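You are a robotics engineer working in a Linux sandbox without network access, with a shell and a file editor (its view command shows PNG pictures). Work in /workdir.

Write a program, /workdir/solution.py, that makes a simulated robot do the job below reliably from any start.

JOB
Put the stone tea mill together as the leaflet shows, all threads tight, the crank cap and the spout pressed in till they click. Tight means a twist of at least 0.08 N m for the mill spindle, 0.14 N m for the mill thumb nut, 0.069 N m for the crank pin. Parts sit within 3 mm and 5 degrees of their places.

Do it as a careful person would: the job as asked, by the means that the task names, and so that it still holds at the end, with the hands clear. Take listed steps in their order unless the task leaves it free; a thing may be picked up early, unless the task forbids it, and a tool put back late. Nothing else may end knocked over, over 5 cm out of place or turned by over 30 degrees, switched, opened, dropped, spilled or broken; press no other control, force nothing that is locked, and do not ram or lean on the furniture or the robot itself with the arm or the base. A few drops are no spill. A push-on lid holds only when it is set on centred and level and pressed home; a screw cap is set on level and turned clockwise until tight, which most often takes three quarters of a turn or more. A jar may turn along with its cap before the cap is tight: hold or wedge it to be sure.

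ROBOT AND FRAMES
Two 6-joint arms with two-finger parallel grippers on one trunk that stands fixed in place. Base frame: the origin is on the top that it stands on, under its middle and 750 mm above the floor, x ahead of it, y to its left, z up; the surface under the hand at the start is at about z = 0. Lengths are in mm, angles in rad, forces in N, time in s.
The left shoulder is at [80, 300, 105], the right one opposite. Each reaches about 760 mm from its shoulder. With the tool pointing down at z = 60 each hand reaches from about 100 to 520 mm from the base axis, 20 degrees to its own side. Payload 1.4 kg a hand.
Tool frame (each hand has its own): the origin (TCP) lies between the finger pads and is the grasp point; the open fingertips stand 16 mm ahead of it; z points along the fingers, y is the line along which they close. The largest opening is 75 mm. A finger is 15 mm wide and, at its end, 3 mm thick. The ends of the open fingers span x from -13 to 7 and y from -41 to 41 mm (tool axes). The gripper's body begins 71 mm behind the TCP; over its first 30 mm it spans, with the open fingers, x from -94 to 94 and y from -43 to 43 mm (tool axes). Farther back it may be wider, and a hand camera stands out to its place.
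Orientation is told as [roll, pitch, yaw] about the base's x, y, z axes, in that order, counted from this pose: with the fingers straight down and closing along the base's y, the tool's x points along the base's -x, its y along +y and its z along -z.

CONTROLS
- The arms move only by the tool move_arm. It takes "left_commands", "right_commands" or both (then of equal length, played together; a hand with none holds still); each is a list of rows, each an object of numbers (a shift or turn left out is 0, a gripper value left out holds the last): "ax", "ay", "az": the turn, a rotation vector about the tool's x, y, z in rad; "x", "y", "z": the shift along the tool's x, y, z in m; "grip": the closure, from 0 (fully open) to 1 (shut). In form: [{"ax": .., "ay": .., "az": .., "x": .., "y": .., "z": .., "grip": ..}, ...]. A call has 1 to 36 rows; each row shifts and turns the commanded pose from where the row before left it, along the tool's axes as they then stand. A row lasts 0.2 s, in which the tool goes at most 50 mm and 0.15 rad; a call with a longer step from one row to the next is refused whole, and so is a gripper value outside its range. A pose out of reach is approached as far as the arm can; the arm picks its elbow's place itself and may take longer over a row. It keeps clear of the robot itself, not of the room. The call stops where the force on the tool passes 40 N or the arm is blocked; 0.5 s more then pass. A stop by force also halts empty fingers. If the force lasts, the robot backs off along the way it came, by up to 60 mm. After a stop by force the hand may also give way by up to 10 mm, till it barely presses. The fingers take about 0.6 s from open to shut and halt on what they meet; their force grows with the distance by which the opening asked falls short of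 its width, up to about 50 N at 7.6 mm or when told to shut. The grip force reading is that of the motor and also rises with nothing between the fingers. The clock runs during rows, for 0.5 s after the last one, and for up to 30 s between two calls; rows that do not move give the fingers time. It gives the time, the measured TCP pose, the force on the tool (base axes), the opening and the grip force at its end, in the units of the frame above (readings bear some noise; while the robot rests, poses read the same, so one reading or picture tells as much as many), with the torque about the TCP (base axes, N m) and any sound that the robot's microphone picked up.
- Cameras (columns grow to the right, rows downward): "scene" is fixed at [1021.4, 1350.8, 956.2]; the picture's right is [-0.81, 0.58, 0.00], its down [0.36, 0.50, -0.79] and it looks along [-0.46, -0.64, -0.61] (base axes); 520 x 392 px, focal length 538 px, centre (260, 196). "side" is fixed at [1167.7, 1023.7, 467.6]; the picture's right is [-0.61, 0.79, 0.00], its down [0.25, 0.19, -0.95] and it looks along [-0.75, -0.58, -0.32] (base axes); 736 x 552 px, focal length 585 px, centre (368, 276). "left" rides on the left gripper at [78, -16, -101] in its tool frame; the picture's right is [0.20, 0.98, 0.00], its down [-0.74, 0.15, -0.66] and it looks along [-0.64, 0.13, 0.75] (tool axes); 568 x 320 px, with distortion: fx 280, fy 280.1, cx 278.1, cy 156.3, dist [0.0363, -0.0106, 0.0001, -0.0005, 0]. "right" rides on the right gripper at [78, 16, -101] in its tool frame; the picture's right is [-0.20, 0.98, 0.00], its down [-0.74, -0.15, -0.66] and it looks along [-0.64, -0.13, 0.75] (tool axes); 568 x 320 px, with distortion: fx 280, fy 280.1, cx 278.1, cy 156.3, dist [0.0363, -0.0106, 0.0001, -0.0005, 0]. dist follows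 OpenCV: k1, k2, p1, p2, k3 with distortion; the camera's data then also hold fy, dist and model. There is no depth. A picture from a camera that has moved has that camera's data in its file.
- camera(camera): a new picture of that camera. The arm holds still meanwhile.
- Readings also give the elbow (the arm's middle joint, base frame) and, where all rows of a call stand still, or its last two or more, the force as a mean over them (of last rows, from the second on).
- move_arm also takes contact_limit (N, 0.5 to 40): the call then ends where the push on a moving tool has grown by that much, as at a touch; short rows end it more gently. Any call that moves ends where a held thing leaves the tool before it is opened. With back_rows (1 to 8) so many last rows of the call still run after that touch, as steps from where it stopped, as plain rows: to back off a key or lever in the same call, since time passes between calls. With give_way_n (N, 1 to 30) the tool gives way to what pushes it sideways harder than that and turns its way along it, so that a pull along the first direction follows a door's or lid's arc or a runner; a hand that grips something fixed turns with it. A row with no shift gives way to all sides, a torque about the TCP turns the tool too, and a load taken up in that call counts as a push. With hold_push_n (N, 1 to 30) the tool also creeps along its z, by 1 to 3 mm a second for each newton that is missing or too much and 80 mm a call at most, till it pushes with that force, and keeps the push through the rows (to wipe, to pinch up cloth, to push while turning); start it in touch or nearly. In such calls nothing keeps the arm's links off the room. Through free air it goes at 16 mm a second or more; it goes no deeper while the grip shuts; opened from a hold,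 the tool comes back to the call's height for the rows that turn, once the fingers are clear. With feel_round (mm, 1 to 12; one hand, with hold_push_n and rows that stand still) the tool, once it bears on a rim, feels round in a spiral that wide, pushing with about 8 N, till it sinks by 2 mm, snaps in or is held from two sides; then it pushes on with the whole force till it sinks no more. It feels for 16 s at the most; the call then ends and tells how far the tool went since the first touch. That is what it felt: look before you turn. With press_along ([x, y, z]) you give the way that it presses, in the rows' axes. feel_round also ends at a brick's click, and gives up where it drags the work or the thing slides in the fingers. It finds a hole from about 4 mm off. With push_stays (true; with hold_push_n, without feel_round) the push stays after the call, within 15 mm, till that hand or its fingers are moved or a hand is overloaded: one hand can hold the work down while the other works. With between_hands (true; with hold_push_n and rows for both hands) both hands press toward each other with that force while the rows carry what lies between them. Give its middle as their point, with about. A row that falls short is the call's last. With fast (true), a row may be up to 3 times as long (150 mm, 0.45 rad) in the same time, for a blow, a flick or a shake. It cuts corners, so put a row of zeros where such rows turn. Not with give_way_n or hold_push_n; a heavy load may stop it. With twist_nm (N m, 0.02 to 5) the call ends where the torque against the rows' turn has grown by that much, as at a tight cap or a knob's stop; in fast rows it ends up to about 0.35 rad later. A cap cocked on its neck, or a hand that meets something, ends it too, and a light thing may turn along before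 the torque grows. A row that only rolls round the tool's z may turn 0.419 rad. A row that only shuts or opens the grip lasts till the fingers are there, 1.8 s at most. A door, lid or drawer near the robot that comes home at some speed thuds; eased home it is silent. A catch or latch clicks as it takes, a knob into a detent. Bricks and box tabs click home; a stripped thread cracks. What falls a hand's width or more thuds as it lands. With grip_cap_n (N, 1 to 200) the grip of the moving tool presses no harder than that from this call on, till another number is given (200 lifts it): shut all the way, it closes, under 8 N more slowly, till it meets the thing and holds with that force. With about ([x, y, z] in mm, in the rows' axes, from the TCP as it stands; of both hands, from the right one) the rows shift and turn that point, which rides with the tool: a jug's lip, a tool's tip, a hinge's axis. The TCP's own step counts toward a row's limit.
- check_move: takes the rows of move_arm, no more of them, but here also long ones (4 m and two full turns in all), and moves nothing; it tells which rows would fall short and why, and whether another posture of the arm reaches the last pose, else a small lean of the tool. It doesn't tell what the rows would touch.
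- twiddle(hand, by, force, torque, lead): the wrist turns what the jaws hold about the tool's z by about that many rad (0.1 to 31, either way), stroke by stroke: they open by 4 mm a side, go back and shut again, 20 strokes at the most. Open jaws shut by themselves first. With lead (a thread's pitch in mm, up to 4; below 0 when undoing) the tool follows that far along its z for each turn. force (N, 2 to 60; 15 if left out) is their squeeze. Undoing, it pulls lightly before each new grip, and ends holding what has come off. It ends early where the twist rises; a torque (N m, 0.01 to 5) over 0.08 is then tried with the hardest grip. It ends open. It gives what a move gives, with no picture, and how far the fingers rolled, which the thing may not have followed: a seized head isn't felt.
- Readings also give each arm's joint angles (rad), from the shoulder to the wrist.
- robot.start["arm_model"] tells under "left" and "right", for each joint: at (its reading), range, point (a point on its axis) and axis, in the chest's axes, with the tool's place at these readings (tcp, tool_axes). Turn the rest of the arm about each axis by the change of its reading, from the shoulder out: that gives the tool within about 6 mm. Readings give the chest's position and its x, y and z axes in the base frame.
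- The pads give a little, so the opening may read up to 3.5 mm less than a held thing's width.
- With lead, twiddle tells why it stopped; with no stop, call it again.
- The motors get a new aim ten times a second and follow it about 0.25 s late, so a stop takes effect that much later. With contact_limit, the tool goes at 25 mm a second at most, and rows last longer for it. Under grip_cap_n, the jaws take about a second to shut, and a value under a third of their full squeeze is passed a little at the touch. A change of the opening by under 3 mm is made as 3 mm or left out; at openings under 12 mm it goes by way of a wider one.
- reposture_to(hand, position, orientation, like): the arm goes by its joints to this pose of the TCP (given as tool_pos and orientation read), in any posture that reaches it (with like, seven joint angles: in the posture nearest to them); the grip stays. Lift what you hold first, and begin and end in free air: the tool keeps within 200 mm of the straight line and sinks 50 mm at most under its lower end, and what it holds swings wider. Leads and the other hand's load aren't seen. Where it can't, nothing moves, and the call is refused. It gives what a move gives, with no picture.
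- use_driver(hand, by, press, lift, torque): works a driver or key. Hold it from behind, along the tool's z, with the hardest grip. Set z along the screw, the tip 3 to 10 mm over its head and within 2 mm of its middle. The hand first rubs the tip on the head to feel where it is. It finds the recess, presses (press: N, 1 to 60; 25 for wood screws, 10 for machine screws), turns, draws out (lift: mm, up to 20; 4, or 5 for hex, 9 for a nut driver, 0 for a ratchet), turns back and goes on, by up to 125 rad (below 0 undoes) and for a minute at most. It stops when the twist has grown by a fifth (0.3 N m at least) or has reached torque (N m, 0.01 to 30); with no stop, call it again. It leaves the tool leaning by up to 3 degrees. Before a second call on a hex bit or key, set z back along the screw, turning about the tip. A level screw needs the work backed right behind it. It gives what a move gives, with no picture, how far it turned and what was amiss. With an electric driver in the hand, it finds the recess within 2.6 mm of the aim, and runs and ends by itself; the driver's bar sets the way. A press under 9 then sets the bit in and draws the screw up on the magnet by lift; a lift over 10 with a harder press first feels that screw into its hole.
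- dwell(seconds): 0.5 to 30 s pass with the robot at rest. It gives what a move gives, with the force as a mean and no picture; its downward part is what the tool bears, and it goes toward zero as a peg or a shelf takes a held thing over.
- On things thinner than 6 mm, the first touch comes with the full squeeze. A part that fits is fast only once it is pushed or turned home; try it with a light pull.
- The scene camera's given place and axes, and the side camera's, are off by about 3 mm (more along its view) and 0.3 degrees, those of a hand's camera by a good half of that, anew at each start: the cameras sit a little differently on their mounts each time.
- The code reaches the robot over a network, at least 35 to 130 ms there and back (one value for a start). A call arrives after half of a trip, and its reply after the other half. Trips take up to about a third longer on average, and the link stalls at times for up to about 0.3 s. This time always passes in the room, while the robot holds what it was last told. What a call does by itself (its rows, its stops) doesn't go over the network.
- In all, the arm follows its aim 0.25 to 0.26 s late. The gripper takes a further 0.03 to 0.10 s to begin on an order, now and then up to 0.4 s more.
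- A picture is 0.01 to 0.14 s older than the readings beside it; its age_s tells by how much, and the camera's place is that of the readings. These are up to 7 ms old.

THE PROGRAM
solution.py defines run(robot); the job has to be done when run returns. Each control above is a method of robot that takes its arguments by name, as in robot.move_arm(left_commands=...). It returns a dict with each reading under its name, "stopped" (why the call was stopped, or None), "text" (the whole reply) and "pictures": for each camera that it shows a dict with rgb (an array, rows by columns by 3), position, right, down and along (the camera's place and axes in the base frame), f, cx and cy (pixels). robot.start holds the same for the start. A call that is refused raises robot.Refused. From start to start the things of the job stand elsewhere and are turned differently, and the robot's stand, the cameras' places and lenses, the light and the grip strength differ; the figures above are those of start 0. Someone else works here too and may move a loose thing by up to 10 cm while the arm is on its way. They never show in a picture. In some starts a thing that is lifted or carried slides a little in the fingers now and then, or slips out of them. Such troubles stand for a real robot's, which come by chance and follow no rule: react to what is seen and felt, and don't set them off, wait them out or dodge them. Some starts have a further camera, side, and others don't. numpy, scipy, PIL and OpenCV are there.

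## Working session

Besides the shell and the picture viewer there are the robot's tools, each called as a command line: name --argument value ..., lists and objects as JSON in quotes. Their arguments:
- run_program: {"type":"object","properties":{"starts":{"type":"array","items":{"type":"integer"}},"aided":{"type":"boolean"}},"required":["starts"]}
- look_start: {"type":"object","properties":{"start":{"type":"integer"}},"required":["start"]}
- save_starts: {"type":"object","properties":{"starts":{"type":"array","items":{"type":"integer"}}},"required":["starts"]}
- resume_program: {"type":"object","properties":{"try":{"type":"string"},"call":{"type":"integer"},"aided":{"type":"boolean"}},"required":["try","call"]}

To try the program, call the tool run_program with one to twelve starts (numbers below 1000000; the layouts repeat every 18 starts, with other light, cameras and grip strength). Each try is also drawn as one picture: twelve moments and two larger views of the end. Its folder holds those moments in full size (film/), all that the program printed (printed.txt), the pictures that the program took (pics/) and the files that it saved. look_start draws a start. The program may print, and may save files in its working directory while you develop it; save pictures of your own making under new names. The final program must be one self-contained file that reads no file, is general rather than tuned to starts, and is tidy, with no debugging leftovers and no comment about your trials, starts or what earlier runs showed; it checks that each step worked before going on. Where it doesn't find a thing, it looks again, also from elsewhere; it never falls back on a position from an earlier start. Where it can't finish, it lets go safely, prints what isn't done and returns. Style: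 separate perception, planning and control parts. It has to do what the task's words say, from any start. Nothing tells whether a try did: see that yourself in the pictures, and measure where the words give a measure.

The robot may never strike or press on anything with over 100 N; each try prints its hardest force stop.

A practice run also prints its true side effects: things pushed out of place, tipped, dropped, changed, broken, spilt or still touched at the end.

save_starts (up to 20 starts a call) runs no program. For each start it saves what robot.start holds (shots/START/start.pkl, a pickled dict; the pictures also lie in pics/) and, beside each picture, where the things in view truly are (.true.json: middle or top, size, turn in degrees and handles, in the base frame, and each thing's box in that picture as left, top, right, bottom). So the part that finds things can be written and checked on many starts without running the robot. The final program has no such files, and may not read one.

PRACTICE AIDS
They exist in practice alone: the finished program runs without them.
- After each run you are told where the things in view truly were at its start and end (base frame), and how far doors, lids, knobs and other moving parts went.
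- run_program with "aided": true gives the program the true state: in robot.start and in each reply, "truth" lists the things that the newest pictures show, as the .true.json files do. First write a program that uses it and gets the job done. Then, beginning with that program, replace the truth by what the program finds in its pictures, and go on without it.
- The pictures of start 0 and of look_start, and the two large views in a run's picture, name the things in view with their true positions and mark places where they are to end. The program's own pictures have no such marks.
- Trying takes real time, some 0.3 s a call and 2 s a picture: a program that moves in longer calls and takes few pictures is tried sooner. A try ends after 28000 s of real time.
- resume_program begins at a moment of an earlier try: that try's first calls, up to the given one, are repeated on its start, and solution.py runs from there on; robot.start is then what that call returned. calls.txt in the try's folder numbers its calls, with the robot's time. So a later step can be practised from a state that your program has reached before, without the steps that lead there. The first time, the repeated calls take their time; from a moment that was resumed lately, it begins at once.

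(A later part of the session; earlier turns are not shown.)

```bash
cd /workdir; sed -n 1,330p src/60_job.py
```

```text
# ======================================================================================================
# The job
# ======================================================================================================

class Skills:
    """Looking and moving about. One arm works at a time, while the other rests."""

    GOOD = 0.5
    SLIDE = np.array([2.0, 0.15, 2.5, 0.004, 0.04, 0.004])

    def __init__(self, robot):
        self.robot, self.scene = robot, Scene()
        self.arms, self.active = [Arm(robot, side, self.scene) for side in ("left", "right")], None
        self.overhead = Frame(self.scene.estimate)
        self.overhead.put(None, picture_pose(robot.start["pictures"]["scene"]), spread(3, 5, 0.005, 0.005))
        self.finder = Finder(self.scene, [(0, 0)] + [arm.kinematics.base for arm in self.arms])
        self.planner = Planner(self.scene, self.arms, self.finder)
        self.mill, self.runner, self.crank = (self.scene[name] for name in ("mill base", "runner stone", "crank"))
        self.glances = Counter()

    # ---- looking -------------------------------------------------------------------------------------

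    def calibrate(self, arm, view):
        """Fit the open fingers, which tells where the camera sits on the hand."""
        hand, view.hand, arm.fingers.shape = view.hand, None, finger_shape(arm.gap)
        self.scene.observe(view, [arm.fingers], 0.55)
        view.hand = hand

    def guesses(self, thing):
        """Allow for a slight chance move of a thing, and list the larger ones that it may have made, each with
        its handicap. A held thing drops between the fingers or, less likely, tips there."""
        if isinstance(thing.parent, Tool):
            thing.loosen(0.08 * self.SLIDE, shift(*PAD))
            plumb = pose(turn((0, np.arctan2(*-thing.parent.pose[2, (0, 2)]), 0)), PAD)
            overlap = carry(thing.pose, thing.corners)[:, 2].max() - carry(thing.parent.pose, TIP)[2]
            drops = [(0.1, partial(thing.loosen, np.r_[0.1 * drop, 0.15, 1, 0.004, 0.002 * drop, 0.004], plumb,
                                   np.r_[0, 0, drop, 0, 0, 0])) for drop in np.arange(1.5, overlap, 2.0)]
            tips = [(0.18 + abs(swing) / 2, partial(thing.loosen, self.SLIDE, plumb, np.r_[0, 0, drop, 0, swing, 0]))
                    for swing in (0, 0.1, -0.1, 0.2, -0.2, 0.3, -0.3) for drop in (0, 5)]
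            return drops + tips
        if thing is self.crank:
            self.runner.stir(0, 0, 0.02)
            swings = (0.1, -0.1, 0.22, -0.22, 0.34, -0.34)
            return [(0.1, partial(self.runner.stir, 0, 0, 0.05, swing)) for swing in swings]
        thing.stir(0.5, 0.03, 0.005)
        swings = (0, np.pi) if thing.name == SPOUT or thing.fallen else (0,)
        return [(0.1, partial(thing.stir, 3.5, 0.1, 0.03, swing)) for swing in swings]

    def look(self, arm, *needed):
        """Take a picture and fit all that it shows; the needed things have to be found in it."""
        scene, view = self.scene, arm.view()
        guesses = {thing: self.guesses(thing) for thing in needed}
        groups = {thing: [thing] for thing in needed}
        if self.crank in needed:
            groups[self.crank] += [rider for rider in scene.family(self.crank)[1:] if rider not in needed]
        others = [thing for thing in scene.in_view(view)
                  if thing not in sum(groups.values(), []) and not thing.rides_on(arm.tool)]
        riders = [thing for thing in others if any(map(thing.rides_on, needed))]
        shares = scene.observe(view, [thing for thing in others if thing not in riders], self.GOOD)
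        for thing in self.finder.missed(view, shares):
            self.doubt(thing)
        for thing in needed:
            held, least = thing.parent is arm.tool, 0.33 if thing is self.crank else 0.45
            share = scene.choose(view, groups[thing], guesses[thing], least)
            if held and (share < 0.25 or not arm.holds):
                raise Trouble(f"the {thing.name} has slipped")
            if not held and share < least:
                self.doubt(thing)
                raise Trouble(f"the {thing.name} isn't where it was")
            thing.trust = Thing.SURE
        scene.observe(view, riders, self.GOOD)
        return view

    def bearers(self, thing):
        """The crank, if the thing goes round with it."""
        return [self.crank] * (thing is self.crank or thing.rides_on(self.crank))

    def doubt(self, thing):
        """Have a thing searched for again. One on a peg may have been moved with its board, or off its peg."""
        if thing.parent is self.scene["peg board"]:
            thing.anchor = thing.pose[:3, 3]
            self.doubt(thing.parent)
        thing.trust = Thing.LOST if thing.parent and thing is not self.crank else Thing.SIGHTED
        self.glances[thing] = 0

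    def loaded(self, arm):
        return any(thing.parent is arm.tool for thing in self.scene.found)

    def look_out(self, arm, tool):
        self.travel(arm, tool, None if self.loaded(arm) else FULL_GAP)

    def inspect(self, thing):
        """Look at a thing from a place that shows it well."""
        arm, tool = self.planner.close_up([(thing, thing.pose)], self.active)
        self.look_out(arm, tool)
        self.look(arm, thing)

    def leads(self, wanted):
        """The things that deserve a closer look, each with the pose at which to look for it."""
        leads = [(thing, thing.pose) for thing in self.scene.found
                 if thing.trust == Thing.SIGHTED and self.glances[thing] < (2 if thing.name in BYSTANDERS else 3)]
        for thing in wanted:
            haunts = [host.pose @ local for host, local in thing.haunts if not host.lost]
            if thing.trust == Thing.LOST and self.glances[thing] < len(haunts):
                leads.append((thing, haunts[self.glances[thing]]))
        return sorted(leads, key=lambda lead: (lead[0].name in BYSTANDERS, self.glances[lead[0]]))

    @reckoning()
    def survey(self, wanted):
        """Look round, from ever new places, until the wanted things are found and nothing is in doubt."""
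        table = table_points(self.arms)
        seen, overhead_turn = np.zeros(len(table)), 4 if self.active else 0
        for count in range(30):
            lost = [thing for thing in wanted
                    if thing.lost or thing.trust < Thing.SURE and thing.name not in BYSTANDERS]
            leads = self.leads(wanted)
            if not lost and not leads:
                return
            if count == overhead_turn:
                self.park()
                self.finder.scan(View(self.robot.camera(camera="scene")["pictures"]["scene"], self.overhead))
                continue
            if leads:
                self.glances[leads[0][0]] += 1
                arm, tool = self.planner.close_up(leads, self.active)
            else:
                middles = [thing.pose[:3, 3] for thing in lost + [self.mill] if thing.known][:1]
                worths = sum((1 / (1 + ((table - middle) ** 2).sum(1) / 200 ** 2) for middle in middles),
                             np.full(len(table), 0.05))
                detail = 0.9 if min(thing.size for thing in lost) < 60 else 0.4
                arm, tool, shown = self.planner.viewpoint(table, worths, seen, detail, self.active)
                if np.maximum(shown - seen, 0).sum() < 8:
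                    return
                seen = np.maximum(seen, shown)
            arm.failures.append((tool, 1.0))
            with suppress(Blocked):
                self.look_out(arm, tool)
            self.finder.scan(self.active.view())

    # ---- moving about --------------------------------------------------------------------------------

    def travel(self, arm, goal, gap=None, then=None):
        """Go to a pose by a clear way, if the robot can follow it and go on from there to the pose then."""
        if self.active not in (None, arm):
            self.park()
        self.active, arm.aim = arm, goal if then is None else then
        arm.resync()
        onward = [] if then is None else [arm.tool.reading_for(then)]
        take_off = [arm.pose, shift(z=30) @ arm.pose] if arm.lift < arm.tool.load else []
        ways = self.planner.room(arm).route(take_off[-1] if take_off else arm.pose, goal, max(gap or 0, arm.gap))
        for stops in itertools.islice(ways, 5):
            commands = arm.joint_path([*take_off, *stops], 26 if self.loaded(arm) else 42)
            if arm.allows(commands + onward):
                row = sum(separation(commands[0], command)[0] < 40 for command in commands[:-1][:6])
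                arm.play(commands, {} if gap is None else {row: gap})
                arm.lift = arm.tool.load
                return arm.resync()
        raise Blocked(f"the {arm.side} arm has no clear way")

    def park(self):
        if self.active:
            self.travel(self.active, rest_pose(self.active))
        self.active = None

    def reach_for(self, arm, thing, grasp, gap):
        """Bring the open hand round a thing; grasp is the tool's pose in the thing's frame."""
        planned = thing.pose @ grasp
        self.travel(arm, self.planner.room(arm).backed(planned, 70), gap, planned)
        self.calibrate(arm, self.look(arm, *self.bearers(thing), thing))
        distance, angle = separation(planned, thing.pose @ grasp)
        if distance > 15 or angle > 15 * DEG:
            raise Trouble(f"the {thing.name} lies otherwise than planned")
        arm.go(thing.pose @ grasp @ shift(z=-26))
        self.look(arm, thing)
        arm.go(thing.pose @ grasp @ shift(z=-6))
        arm.go(thing.pose @ grasp)
        arm.settle(thing.pose @ grasp, PAD, 1.3, 1.3, 2)

    def let_go(self, arm, gap):
        if arm.lift:
            arm.play(arm.bearing(0.0))
        arm.tool.load = 0.0
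        arm.open(gap)
        arm.go(self.planner.room(arm).backed(arm.pose, 50), 15)


class Assembly(Skills):
    """The leaflet's steps. Each raises Trouble where it goes wrong, and can be taken up again from there."""

    PATIENCE, FUMBLES = 12, 3
    PROBES = ((0, 0), (0, 0), (1.5, 0), (-1.5, 0), (0, 1.5), (0, -1.5), (3, 0), (-3, 0))

    def __init__(self, robot):
        super().__init__(robot)
        self.done, self.turned, self.fumbles = set(), 0.0, 0

    # ---- carrying ------------------------------------------------------------------------------------

    def pick(self, step, arm, grasp):
        thing = self.scene[step.name]
        self.reach_for(arm, thing, grasp, opening(step))
        if thing.anchor is None:
            thing.anchor = thing.pose[:3, 3]
        arm.close(step.force)
        if not arm.spans(step.width):
            self.doubt(thing)
            raise Trouble(f"the fingers missed the {thing.name}")
        support, askew, self.fumbles = thing.parent, np.arcsin(grasp[2, 1]), 0
        thing.hand_to(arm.tool, spread(0.4, 0.3, 0.01, 0))
        thing.loosen(np.array([0, 1.5, 0, 0.01 + abs(askew) / 2, 0, 0.01]), shift(*PAD),
                     np.r_[0, 0, 0, -askew / 2, 0, 0])
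        thing.loosen(spread(0, 0, 0, 0.02 * (thing.name in TURNED)))
        if support is self.scene["peg board"]:
            support.loosen(spread(1.5, 0, 0, 0.02))
        if self.lift(step, arm):
            self.look(arm, thing)

    def lift(self, step, arm):
        """Raise the held part straight off what it stands on, and tell whether that was done. A heavy one on the
        table is taken up only as it is carried off, since the outstretched arm can't hold it still."""
        thing = self.scene[step.name]
        beside, above, _ = self.misfit(step)
        arm.tool.load, arm.lift_point = step.weight, carry(thing.local, (0, 0, thing.middle[2]))
        if step.weight and beside >= 15:
            return False
        rise = step.clear - above if beside < 15 else 40 - thing.pose[2, 3] if thing.pose[2, 3] < 25 else 15
        start, taut = arm.pose, arm.bearing(step.weight)
        arm.play(taut + straight(taut[-1], shift(z=np.clip(rise, 0, 16)) @ taut[-1], 4))
        if rise > 16:
            arm.go(shift(z=rise) @ start)
        return True

    def put_down(self, step, arm, stop):
        """Leave the held part on the table; unseen if the pictures keep failing to tell how it lies in the hand."""
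        thing = self.scene[step.name]
        self.travel(arm, shift(z=30) @ stop @ inverse(thing.local), then=stop @ inverse(thing.local))
        if self.fumbles < self.FUMBLES:
            self.look(arm, thing)
        arm.go(shift(z=8) @ stop @ inverse(thing.local))
        arm.slide((stop[2, 3] - 3 - thing.pose[2, 3]) * UP, 4)
        ground = thing.pose @ inverse(thing.rest)
        thing.lay(upright(*ground[:2, 3], 0, yaw_of(ground)) @ thing.rest, 2.5 + 10 * tilt_of(ground), 0.03)
        self.let_go(arm, release(step))

    def stand_up(self, step):
        transfer = self.planner.righting(step)
        self.pick(step, transfer.arm, transfer.grasp)
        self.put_down(step, transfer.arm, transfer.stop)
        self.look(transfer.arm, self.scene[step.name])

    def set_on(self, step, arm, landing):
        """Lower the held part onto its seat. Where it stops at the mouth, probe round about."""
        thing, host = self.scene[step.name], self.scene[step.host]

        def goal(height, aside=(0, 0)):
            tool = self.planner.seat(step) @ shift(step.out, 0, height) @ landing @ inverse(thing.local)
            back = unit(tool[:3, 0] * (1, 1, 0))
            return shift(*aside[0] * back + aside[1] * np.cross(UP, back)) @ tool

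        def line_up(tool, tolerance):
            arm.go(tool)
            arm.settle(tool, thing.local[:3, 3], tolerance, 2.5)

        def lower(height, pace):
            arm.slide((height - self.misfit(step)[1]) * UP, pace)

        def entered():
            beside, above, _ = self.misfit(step)
            return self.clicked(step) or beside < 7 and above < max(step.mouth - 3, (step.mouth + step.rest) / 2)

        self.travel(arm, goal(step.clear), then=goal(step.rest))
        self.look(arm, thing, self.mill, *self.bearers(host))
        if step.clear > step.mouth + 20:
            line_up(goal(step.clear - 4), 2.0)
        for aside in self.PROBES:
            line_up(goal(step.mouth + 6), 1.5)
            self.look(arm, thing, *self.bearers(host))
            line_up(goal(step.mouth + 3, aside), 0.7)
            lower(step.mouth - 8, 3)
            if step.snug:
                self.push(arm, thing.local[:3, 3], 32, lambda force: force >= 8 and not entered())
            if entered():
                break
        else:
            raise Trouble(f"the {thing.name} doesn't go on the {host.name}")
        if step.out:
            arm.slide(-(step.out + 3) * self.mill.pose[:3, 0], 2)
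        while self.misfit(step)[1] > step.rest + 14:
            height = self.misfit(step)[1] - 11
            arm.go(goal(height), 4)
            if self.misfit(step)[1] > height + 7:
                arm.relax()
                break
        else:
            lower(min(step.rest - 4, self.misfit(step)[1]), 6)
        here = inverse(host.pose) @ thing.pose
        thing.put(host, upright(*step.seat, yaw_of(here)) @ shift(z=np.clip(self.misfit(step)[1], 0, step.rest + 1)),
                  spread(0.7 + step.out, 2, 0.015, 0.02 * (thing.name in TURNED)))
        self.let_go(arm, release(step))

    def misfit(self, step):
        """How far a part lies beside its seat and above it, and how much it tilts."""
        here = inverse(self.planner.seat(step)) @ self.scene[step.name].pose
        return np.hypot(*here[:2, 3]), here[2, 3], tilt_of(here)

    def seated(self, step):
        thing, (beside, above, tilt) = self.scene[step.name], self.misfit(step)
        slack = 2 if step.finish == "press" else 1
        return thing.parent is self.scene[step.host] and (self.clicked(step) or (
            beside < 4.5 and -4 < above < step.rest + 3.5 * slack and tilt < 5 * DEG * slack))

    def clicked(self, step):
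        return step.finish == "press" and any(arm.clicked for arm in self.arms)

    def bring(self, step):
        """Take a part to its seat, by way of the table where no single grasp serves or a grasp keeps failing."""
        thing, seat = self.scene[step.name], (self.scene[step.host], shift(*step.seat) @ shift(z=step.rest))
        self.turned = 0.0
        for _ in range(5):
            stop = None
            if thing.rides_on(Tool):
                arm, = (arm for arm in self.arms if arm.tool is thing.parent)
            elif thing.fallen:
                self.stand_up(replace(step, width=65) if step.name == SPOUT else step)
                continue
            else:
                transfer = self.planner.transfer(step)
                arm, stop = transfer.arm, transfer.stop
                self.pick(step, arm, transfer.grasp)
            landing = self.planner.landing(step, arm) if stop is None and self.fumbles < self.FUMBLES else None
```

```bash
cd /workdir; sed -n 331,600p src/60_job.py; cat dev/harness.py; ls -laR runs/026_start84 runs/026_start88 | head -40
```

```text
            if landing is None:
                self.put_down(step, arm, self.planner.put_aside(step, arm) if stop is None else stop)
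                continue
            thing.haunts = [seat] + [haunt for haunt in thing.haunts if haunt[0] is not seat[0]]
            self.set_on(step, arm, landing)
            self.look(arm, *self.bearers(thing), thing)
            if self.seated(step):
                return
            break
        raise Trouble(f"the {thing.name} isn't on its seat")

    # ---- turning and pressing ------------------------------------------------------------------------

    @staticmethod
    def arc(arm, place, grasp, start, end, angle=0.14):
        """Commands that swing the hand round the upright axis through a place."""
        lag = (arm.command - arm.tool.reading)[2, 3]
        azimuths = np.linspace(start, end, 2 + int(abs(end - start) / angle))[1:]
        return [shift(z=lag) @ arm.tool.reading_for(upright(*place, azimuth) @ grasp) for azimuth in azimuths]

    def take_for_turning(self, step, gap):
        """Bring an open hand round a seated part. Return the arm, the tool's pose at azimuth 0 over the part's
        foot, and the least, the present and the greatest azimuth."""
        thing = self.scene[step.name]
        arm, lean, *ends = self.planner.strokes(step)
        grasp, middle = hold(step.tip, lean), np.mean(ends)
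        self.reach_for(arm, thing, inverse(thing.pose) @ upright(*thing.pose[:3, 3], middle) @ grasp, gap)
        for k, way in enumerate((-1, 1)):
            while not arm.allows(self.arc(arm, thing.pose[:3, 3], grasp, middle, ends[k] + 0.05 * way)):
                ends[k] -= 0.15 * way
                if (ends[k] - middle) * way < 0:
                    raise Blocked(f"the {arm.side} arm can't turn the {thing.name}")
        return arm, grasp, ends[0], middle, ends[1]

    def screw(self, step):
        """Turn a part stroke by stroke until it is down and the twist has stayed high for three strokes."""
        thing, gap = self.scene[step.name], step.width + 18
        arm, grasp, low, middle, high = self.take_for_turning(step, gap)

        def tool(azimuth):
            return upright(*thing.pose[:3, 3], azimuth) @ grasp

        def azimuth():
            return middle + wrap(yaw_of(arm.pose @ inverse(grasp)) - middle)

        start, firm = middle, 0
        for count in range(20 + int(50 / (high - low))):
            arm.close(step.force)
            if not arm.spans(step.width):
                self.doubt(thing)
                raise Trouble(f"the fingers missed the {thing.name}")
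            end = max(low, start - 0.45) if firm else low
            why = arm.attempt([arm.command] + self.arc(arm, thing.pose[:3, 3], grasp, start, end),
                              **({} if firm else dict(twist_nm=0.12)))
            if why and "torque" not in why:
                raise Blocked(f"the {arm.side} arm {why}")
            turned = start - azimuth()
            self.turned += turned
            firm = firm + 1 if why or arm.sense("ft_torque")[2] > 0.13 else 0
            if not firm and self.misfit(step)[1] > 0:
                thing.nominal = shift(z=-0.9 * turned / (2 * np.pi)) @ thing.nominal
            if count % 4 == 0 or firm:
                thing.loosen(spread(0.3, 0.5, 0.005, 0))
                self.look(arm, *self.bearers(thing))
            if firm >= 3:
                if self.turned > 5.5 * 2 * np.pi or self.misfit(step)[1] < 1.5:
                    return self.let_go(arm, release(step))
                firm = 0
            arm.open(gap)
            start = min(high, azimuth() + 0.45) if firm else high
            arm.play(straight(arm.command, arm.command_for(tool(azimuth())))
                     + self.arc(arm, thing.pose[:3, 3], grasp, azimuth(), start, 0.25), fast=True)
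            arm.settle(tool(start), PAD, 2.2, 1.5, 1)
        raise Trouble(f"the {thing.name} doesn't get tight")

    def align(self, step):
        """Turn the runner by its hub until the crank points away from the spout."""
        for _ in range(6):
            self.inspect(self.crank)
            miss = wrap(yaw_of(self.mill.pose) - yaw_of(self.runner.pose))
            if abs(miss) < (6 if step is RUNNER else 2.5) * DEG:
                return
            arm, grasp, low, middle, high = self.take_for_turning(RUNNER, opening(RUNNER))
            swing, place = np.clip(miss, low - high, high - low), self.runner.pose[:3, 3]
            start = np.clip(middle, low - min(swing, 0), high - max(swing, 0))
            arm.play([arm.command] + self.arc(arm, place, grasp, middle, start))
            arm.close(45)
            self.runner.loosen(spread(0.3, 0.2, 0.003, 0.05), twist=np.r_[0, 0, 0, 0, 0, 0.93 * swing])
            arm.play(self.arc(arm, place, grasp, start, start + swing))
            arm.open(opening(RUNNER))
            arm.play(self.arc(arm, place, grasp, start + swing, middle))
            self.let_go(arm, opening(RUNNER))
        raise Trouble("the crank doesn't turn")

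    def swing(self, _step):
        """Where no hand could bring the spout in level, push the mill round by its board's front corner."""
        for _ in range(3):
            angle = self.planner.swing()
            if abs(angle) < DEG:
                return
            self.shove(angle)

    def shove(self, angle):
        """Keep asking the hand to be a little inside the board: the push grows until the mill gives way."""
        mill, way = self.mill, np.sign(angle)
        arm, tool = self.planner.shove(angle)
        goal, lever = yaw_of(mill.pose) + angle, carry(tool, TIP)[0] - PIVOT[0, 3]

        def inside(depth, height=0.0):
            return mill.pose @ shift(0, way * depth, height) @ tool

        self.travel(arm, self.planner.room(arm).backed(inside(-16, 20), 30), 0.0, inside(-16))
        self.look(arm, mill)
        arm.go(inside(-16, 20))
        arm.go(inside(-16), 8)
        arm.settle(inside(-16), TIP, 3, 1.5)
        arm.go(inside(0), 6)
        for _ in range(14 + int(abs(angle) * lever / 6)):
            arm.go(inside(10), 6)
            _, depth, rise = carry(inverse(mill.pose) @ arm.pose, TIP) - carry(tool, TIP)
            if rise > 8:
                break
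            swing = way * max(way * depth, 0) / lever
            mill.loosen(spread(30, 0, 0, 0.12) * np.sqrt(swing * angle), mill.local @ PIVOT, np.r_[[0] * 5, swing])
            if way * wrap(goal - yaw_of(mill.pose)) < DEG:
                break
        arm.relax()
        arm.go(inside(-14))
        arm.go(inside(-14, 25))
        with suppress(Trouble):
            self.inspect(mill)
        self.survey([mill])

    @staticmethod
    def push(arm, point, most, enough=lambda force: False):
        """Press down at a point of the tool, harder and harder, until it clicks or the hand slips off."""
        start = carry(arm.pose, point)
        for force in range(4, most + 1, 4):
            if arm.clicked or arm.attempt(arm.bearing(-force, point)) or enough(force):
                break
            if np.linalg.norm(carry(arm.pose, point) - start) > 12 + force / 3 or arm.sense("ft_force")[2] > 34:
                break
        arm.attempt(arm.bearing(0.0))

    def press(self, step):
        """Push a part home with the shut fingertips."""
        thing = self.scene[step.name]
        if not self.clicked(step):
            arm, tool = self.planner.poke(step)
            above = self.planner.seat(step) @ shift(z=20) @ tool
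            self.travel(arm, self.planner.room(arm).backed(above, 25), 0.0, self.planner.seat(step) @ tool)
            self.look(arm, *self.bearers(thing), thing)
            above = self.planner.seat(step) @ shift(z=14) @ tool
            arm.go(above)
            arm.settle(above, TIP, 1.0, 3)
            arm.go(self.planner.seat(step) @ tool, 5)
            self.push(arm, TIP, 44)
            arm.slide(20 * UP)
            arm.go(self.planner.room(arm).backed(arm.pose, 30))
            thing.loosen(spread(1, 2, 0.03, 0))
            self.look(arm, *self.bearers(thing), thing)
        if not self.clicked(step):
            raise Trouble(f"the {thing.name} doesn't click")

    # ---- the steps -----------------------------------------------------------------------------------

    @reckoning()
    def work(self, step):
        """Do what is left of a step."""
        thing = self.scene[step.name]
        self.survey([self.mill, thing])
        for needed in (self.mill, thing):
            if needed.lost:
                for other in [other for other in self.scene.found if not other.parent]:
                    self.doubt(other)
                raise Missing(f"the {needed.name} isn't to be found")
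        if self.seated(step):
            self.inspect(thing)
        if not self.seated(step):
            self.done.discard(step)
            if step.prepare and not thing.rides_on(Tool):
                getattr(self, step.prepare)(step)
            self.bring(step)
        if step not in self.done:
            if step.finish:
                getattr(self, step.finish)(step)
            turn_left = yaw_of(thing.local) * (step is RUNNER)
            thing.put(thing.parent, upright(*step.seat, turn_left), spread(0.4, 0.4, 0.004, 0.02 * (step is RUNNER)))
            self.done.add(step)

    def recover(self, step, trouble):
        """Get the working hand clear, and note what has become of the part."""
        arm, thing = self.active, self.scene[step.name]
        if arm is None:
            return
        if arm.aim is not None:
            arm.failures.append((arm.aim, 2 * BARRED if isinstance(trouble, Blocked) else 2.0))
        held = thing.parent is arm.tool
        arm.pause()
        if arm.strain > 10:
            arm.relax()
        if held:
            if arm.holds:
                self.fumbles += 1
                return self.lift(step, arm)
            thing.put(None, shift(*thing.pose[:2, 3]), np.zeros(6))
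            thing.trust, self.glances[thing] = Thing.LOST, 0
        if held or self.planner.room(arm).judge(arm.pose[None], FULL_GAP)[0][0] < 25:
            self.let_go(arm, max(arm.gap, release(step)) * arm.holds)

    def fit(self, step):
        """Work at a step until it is done. Return what stands in the way, or None."""
        for arm in self.arms:
            arm.failures, arm.clicked = [], False
        patience = self.PATIENCE
        while True:
            try:
                return self.work(step)
            except Trouble as trouble:
                with suppress(Trouble):
                    self.recover(step, trouble)
                patience -= trouble.weight
                if patience <= 0:
                    return trouble

    def review(self, step):
        """Look at a loose part once more, and put it back if it has been moved. Return what is amiss, or None."""
        thing = self.scene[step.name]
        with suppress(Trouble):
            return self.inspect(thing)
        with suppress(Trouble):
            self.survey([thing])
        if thing.lost:
            return Trouble("it can't be seen on its seat")
        return self.fit(step) if self.misfit(step)[0] > 15 else None

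    def leave(self):
        """Put down what is still held, and take the hands away."""
        for step, arm, _ in itertools.product(STEPS, self.arms, range(self.FUMBLES + 2)):
            try:
                if self.scene[step.name].parent is arm.tool:
                    self.put_down(step, arm, self.planner.put_aside(step, arm))
            except Trouble as trouble:
                with suppress(Trouble):
                    self.recover(step, trouble)
        with suppress(Trouble):
            self.park()

    def run(self):
        with suppress(Trouble), reckoning():
            self.finder.scan(View(self.robot.start["pictures"]["scene"], self.overhead))
        for arm in self.arms:
            arm.attempt(straight(arm.command, rest_pose(arm)))
        with suppress(Trouble):
            self.survey(list(self.scene.things.values()))
        for act, step in [(self.fit, step) for step in STEPS] + [(self.review, LID), (self.review, SIEVE)]:
            trouble = act(step)
            if trouble:
                self.done.discard(step)
                print(f"Stopped at the {step.name}: {trouble}.")
                break
        self.leave()
        missing = [step.name for step in STEPS if step not in self.done]
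        print("Not fitted: " + ", ".join(missing) + "." if missing else "The mill is put together.")


def run(robot):
    Assembly(robot).run()
"""dev harness: logging, overlays, state saving around lib.Job"""
from dv import *
import lib,traceback,copy
class Spy:
    def __init__(s,r,n=0): s.r=r; s.start=r.start; s.Refused=r.Refused; s.truth={}; s.n=n; s.t=r.start['t']; s.note(r.start)
    def note(s,rep):
        s.t=rep.get('t',s.t)
        for t in rep.get('truth') or []: s.truth[t['name']]=t
    def __getattr__(s,n):
        f=getattr(s.r,n)
        def call(**kw):
            s.n+=1; rep=f(**kw); s.note(rep)
            if n=='check_move' and 'fall short' in rep['text']: log('   CHECK',rep['text'][:300].replace('\n',' | '))
            return rep
        return call
LOG=None; G={}
def log(*a,show=False):
    global LOG
    if LOG is None: LOG=open('log.txt','a')
    print(*a,file=LOG,flush=True)
    if show: print(*a)
def caller(depth=2):
    names=[f.name for f in traceback.extract_stack()[:-depth] if f.filename.endswith('lib.py') and f.name not in('play','attempt','fit','run','work')]
    return '.'.join(names[-2:])
def f1(v,n=1): return '('+','.join('%.*f'%(n,x) for x in v)+')'
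_attempt=Arm.attempt
def attempt(a,commands,gaps=None,**o):
    why=_attempt(a,commands,gaps,**o); r=a.reply; job=G['job']; lag=a.tool.reading[:3,3]-commands[-1][:3,3]
    extra=[l for l in r['text'].split('\n') if not re.match(r'(t|left_[\w ]+|right_[\w ]+|chest \w+):|(left|right) joints allow',l) and l.strip() and not l.startswith('stops so far') and not l.startswith('stopped in')]
    rel=''
    st=G.get('step')
    if st and job.scene[st.name].known and job.scene[st.host].known:
        th=job.scene[st.name]; D=inverse(job.planner.seat(st))@th.pose
        if th.parent is a.tool and np.abs(D[:2,3]).max()<20: rel=' rel'+f1(D[:3,3])+f1(D[:2,2]/DEG)
    log('%4d %6.1f %s %-20s n%-2d p%s lag%s F%s Tz%.2f g%.1f/%.0f%s %s %s'%(a.robot.n,r['t'],a.side[0],caller(),len(commands),f1(a.pose[:3,3],0),f1(lag),f1(a.sense('ft_force'),0),a.sense('ft_torque')[2],a.gap,a.sense('gripper_force'),rel,why or '',' | '.join(extra)[:260]))
    return why
Arm.attempt=attempt
_observe=Scene.observe
def observe(sc,view,things,least=.4,near=False):
    if G.get('quiet'): return _observe(sc,view,things,least,near)
    P={t:t.pose for t in things}; C=view.camera.pose
    sh=_observe(sc,view,things,least,near); n=G['job'].robot.n
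    if things and things[0].name=='fingers':
        if sh and min(sh.values())<.55: log('        fingers',short(sh))
        return sh
    moved=' '.join('%s%s'%(t.name.split()[-1],f1((t.pose-P[t])[:3,3])) for t in things if np.abs((t.pose-P[t])[:3,3]).max()>1.5)
    if sh: log('%4d        look %-16s cam%s %s %s'%(n,caller(),f1((view.camera.pose-C)[:3,3]),short(sh),moved))
    return sh
Scene.observe=observe
_choose=Scene.choose
def choose(sc,view,things,guesses,least):
    P=things[0].pose; G['quiet']=True; count=[0]
    def counted(g):
        def f(): count[0]+=1; g()
        return f
    try: top=_choose(sc,view,things,[(h,counted(g)) for h,g in guesses],least)
    finally: G['quiet']=False
    D=things[0].pose
    log('%4d        need %s=%.2f guesses %d moved %s %.1fdeg'%(G['job'].robot.n,things[0].name.split()[-1],top,count[0],f1((D-P)[:3,3]),separation(P,D)[1]/DEG)); return top
Scene.choose=choose
_view=Arm.view
def view(a):
    v=_view(a); keep(v); return v
Arm.view=view
def keep(v):
    job=G['job']; G['view']=v
    if G.get('dump',True): os.makedirs('d',exist_ok=True); pickle.dump((job.scene,v.camera,v.hand,v.rgb,v.focal,v.centre,v.lens),open(f'd/{job.robot.n:04d}.pkl','wb'))
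def draw(v,label):
    job=G['job']; os.makedirs('v',exist_ok=True)
    cv2.imwrite(f'v/{job.robot.n:04d}.jpg',overlay(job.scene,v,job.scene.in_view(v) or [job.mill][:job.mill.known],label=f'{job.robot.n} {label}'))
_look=Skills.look
def look(job,arm,*needed):
    try: return _look(job,arm,*needed)
    finally: draw(G['view'],caller(1))
Skills.look=look
_scan=Finder.scan
def scan(F,v):
    if not v.hand: keep(v)
    t0=time.process_time(); G['quiet']=True
    try: _scan(F,v)
    finally: G['quiet']=False
    log('%4d        scan %s cpu%.1f'%(G['job'].robot.n,' '.join('%s%s%s'%(t.name.split()[-1],'-?!'[0 if t.lost else t.trust],'' if t.lost or t.parent else '%.2f(%.0f,%.0f)'%(F.scores.get(t,0),*t.pose[:2,3])) for t in F.scene.things.values() if not(t.parent and t.trust==2)),time.process_time()-t0))
    draw(v,'scan')
Finder.scan=scan
_survey=Skills.survey
def survey(job,wanted):
    try: return _survey(job,wanted)
    except Trouble as e:
        if e.__cause__: log('SURVEY BROKE',''.join(traceback.format_exception(e.__cause__))[-900:],show=True)
        raise
Skills.survey=survey
_doubt=Skills.doubt
def doubt(job,t): log('        DOUBT',t.name); _doubt(job,t)
Skills.doubt=doubt
_recover=Assembly.recover
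def recover(job,st,e):
    if e.__cause__: log(''.join(traceback.format_exception(e.__cause__)))
    log('TROUBLE',st.name,'|',str(e)[:110],'| call',job.robot.n,'in',caller_of(e),show=True); save(job,f't{job.robot.n}')
    try: _recover(job,st,e)
    except Trouble as e2: log('   in recover:',e2,show=True); raise
Assembly.recover=recover
def caller_of(e): return '.'.join(f.name for f in traceback.extract_tb(e.__traceback__) if f.filename.endswith('lib.py') and f.name not in('fit','work','play'))
_fit=Assembly.fit
def fit(job,st):
    again=False; G['step']=st; log('=====',STEPS.index(st),st.name); r=_fit(job,st)
    if not r and not again: report(job,st); save(job,f's{STEPS.index(st)}')
    return r
Assembly.fit=fit
for _n in('transfer','swing','strokes'):
    def wrapped(P,*st,f=getattr(Planner,_n),n=_n):
        t0=time.process_time(); r=f(P,*st)
        log('        plan',n,{'transfer':lambda:'%s cost %.1f stop %s'%(r.arm.side,r.cost,r.stop is not None and f1(r.stop[:2,3],0)),'swing':lambda:'%.0f deg'%(r/DEG),'strokes':lambda:r[0].side+f1(np.array(r[1:])/DEG,0)}[n](),'cpu%.1f'%(time.process_time()-t0)); return r
    setattr(Planner,_n,wrapped)
def start_number(): return int(re.search(r'start(\d+)',os.getcwd()).group(1))
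def save(job,name):
    r=job.robot; job.robot=None; reps=[a.reply for a in job.arms]
    for a in job.arms: a.robot=None; a.reply={k:v for k,v in a.reply.items() if k!='pictures'}
    pickle.dump((r.n,job),open(f'{name}.state','wb'))
    job.robot=r
    for a,rep in zip(job.arms,reps): a.robot=r; a.reply=rep
    log('SAVED',name,'call',r.n,'t',r.t)
def load(robot,path):
    n,job=pickle.load(open(path,'rb')); job.robot=Spy(robot,n)
    for a in job.arms: a.robot=job.robot
    G['job']=job; return job
def fresh(robot):
    job=G['job']=Assembly(Spy(robot)); return job
def report(job,st):
    th=job.scene[st.name]; D=inverse(job.mill.pose)@th.pose
    log('DONE %s call %d t %.0f in mill %s yaw %.0f'%(st.name,job.robot.n,job.robot.t,f1(D[:3,3]),yaw_of(D)/DEG))
def begin(job):
    for arm in job.arms: arm.play(straight(arm.command,rest_pose(arm)))
    job.survey(list(job.scene.things.values())); log('SURVEY t',job.robot.t,show=True)
def ghosts(job):
    init=Room.__init__
    def more(room,scene,*a,**k):
        init(room,scene,*a,**k); M=job.mill.pose
        for n,p in(('runner stone',(0,0,100)),('crank',(0,0,100)),('copper hopper',(0,0,131)),('hopper lid',(0,0,174)),('crank grip',(-80.6,0,136)),('crank cap',(-80.6,0,180))):
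            t=scene[n]; T=M@shift(*p); room.solids.append((t.shape,inverse(T),carry(T,t.middle),t.size))
    Room.__init__=more
_travel=Skills.travel
def travel(job,arm,goal,gap=None,then=None):
    try: return _travel(job,arm,goal,gap,then)
    except Trouble as e:
        if 'clear way' in str(e):
            room=job.planner.room(arm); g=max(gap or 0,arm.gap); job.noway=goal
            log('  NO WAY',arm.side,f1(arm.pose[:3,3],0),'->',f1(goal[:3,3],0),room.judge(np.array([arm.pose,goal]),g,True),'routes',len(list(room.route(arm.pose,goal,g))))
        raise
Skills.travel=travel
runs/026_start84:
total 16
drwxr-xr-x   4 agent agent 4096 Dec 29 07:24 .
drwxr-xr-x 109 agent agent 4096 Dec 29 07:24 ..
drwxr-xr-x   2 agent agent 4096 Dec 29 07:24 d
drwxr-xr-x   2 agent agent 4096 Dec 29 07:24 v

runs/026_start84/d:
total 8
drwxr-xr-x 2 agent agent 4096 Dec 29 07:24 .
drwxr-xr-x 4 agent agent 4096 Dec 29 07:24 ..

runs/026_start84/v:
total 8
drwxr-xr-x 2 agent agent 4096 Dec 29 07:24 .
drwxr-xr-x 4 agent agent 4096 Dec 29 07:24 ..

runs/026_start88:
total 12
drwxr-xr-x   3 agent agent 4096 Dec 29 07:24 .
drwxr-xr-x 109 agent agent 4096 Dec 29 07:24 ..
drwxr-xr-x   2 agent agent 4096 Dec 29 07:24 v

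runs/026_start88/v:
total 8
drwxr-xr-x 2 agent agent 4096 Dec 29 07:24 .
drwxr-xr-x 3 agent agent 4096 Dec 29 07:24 ..
```

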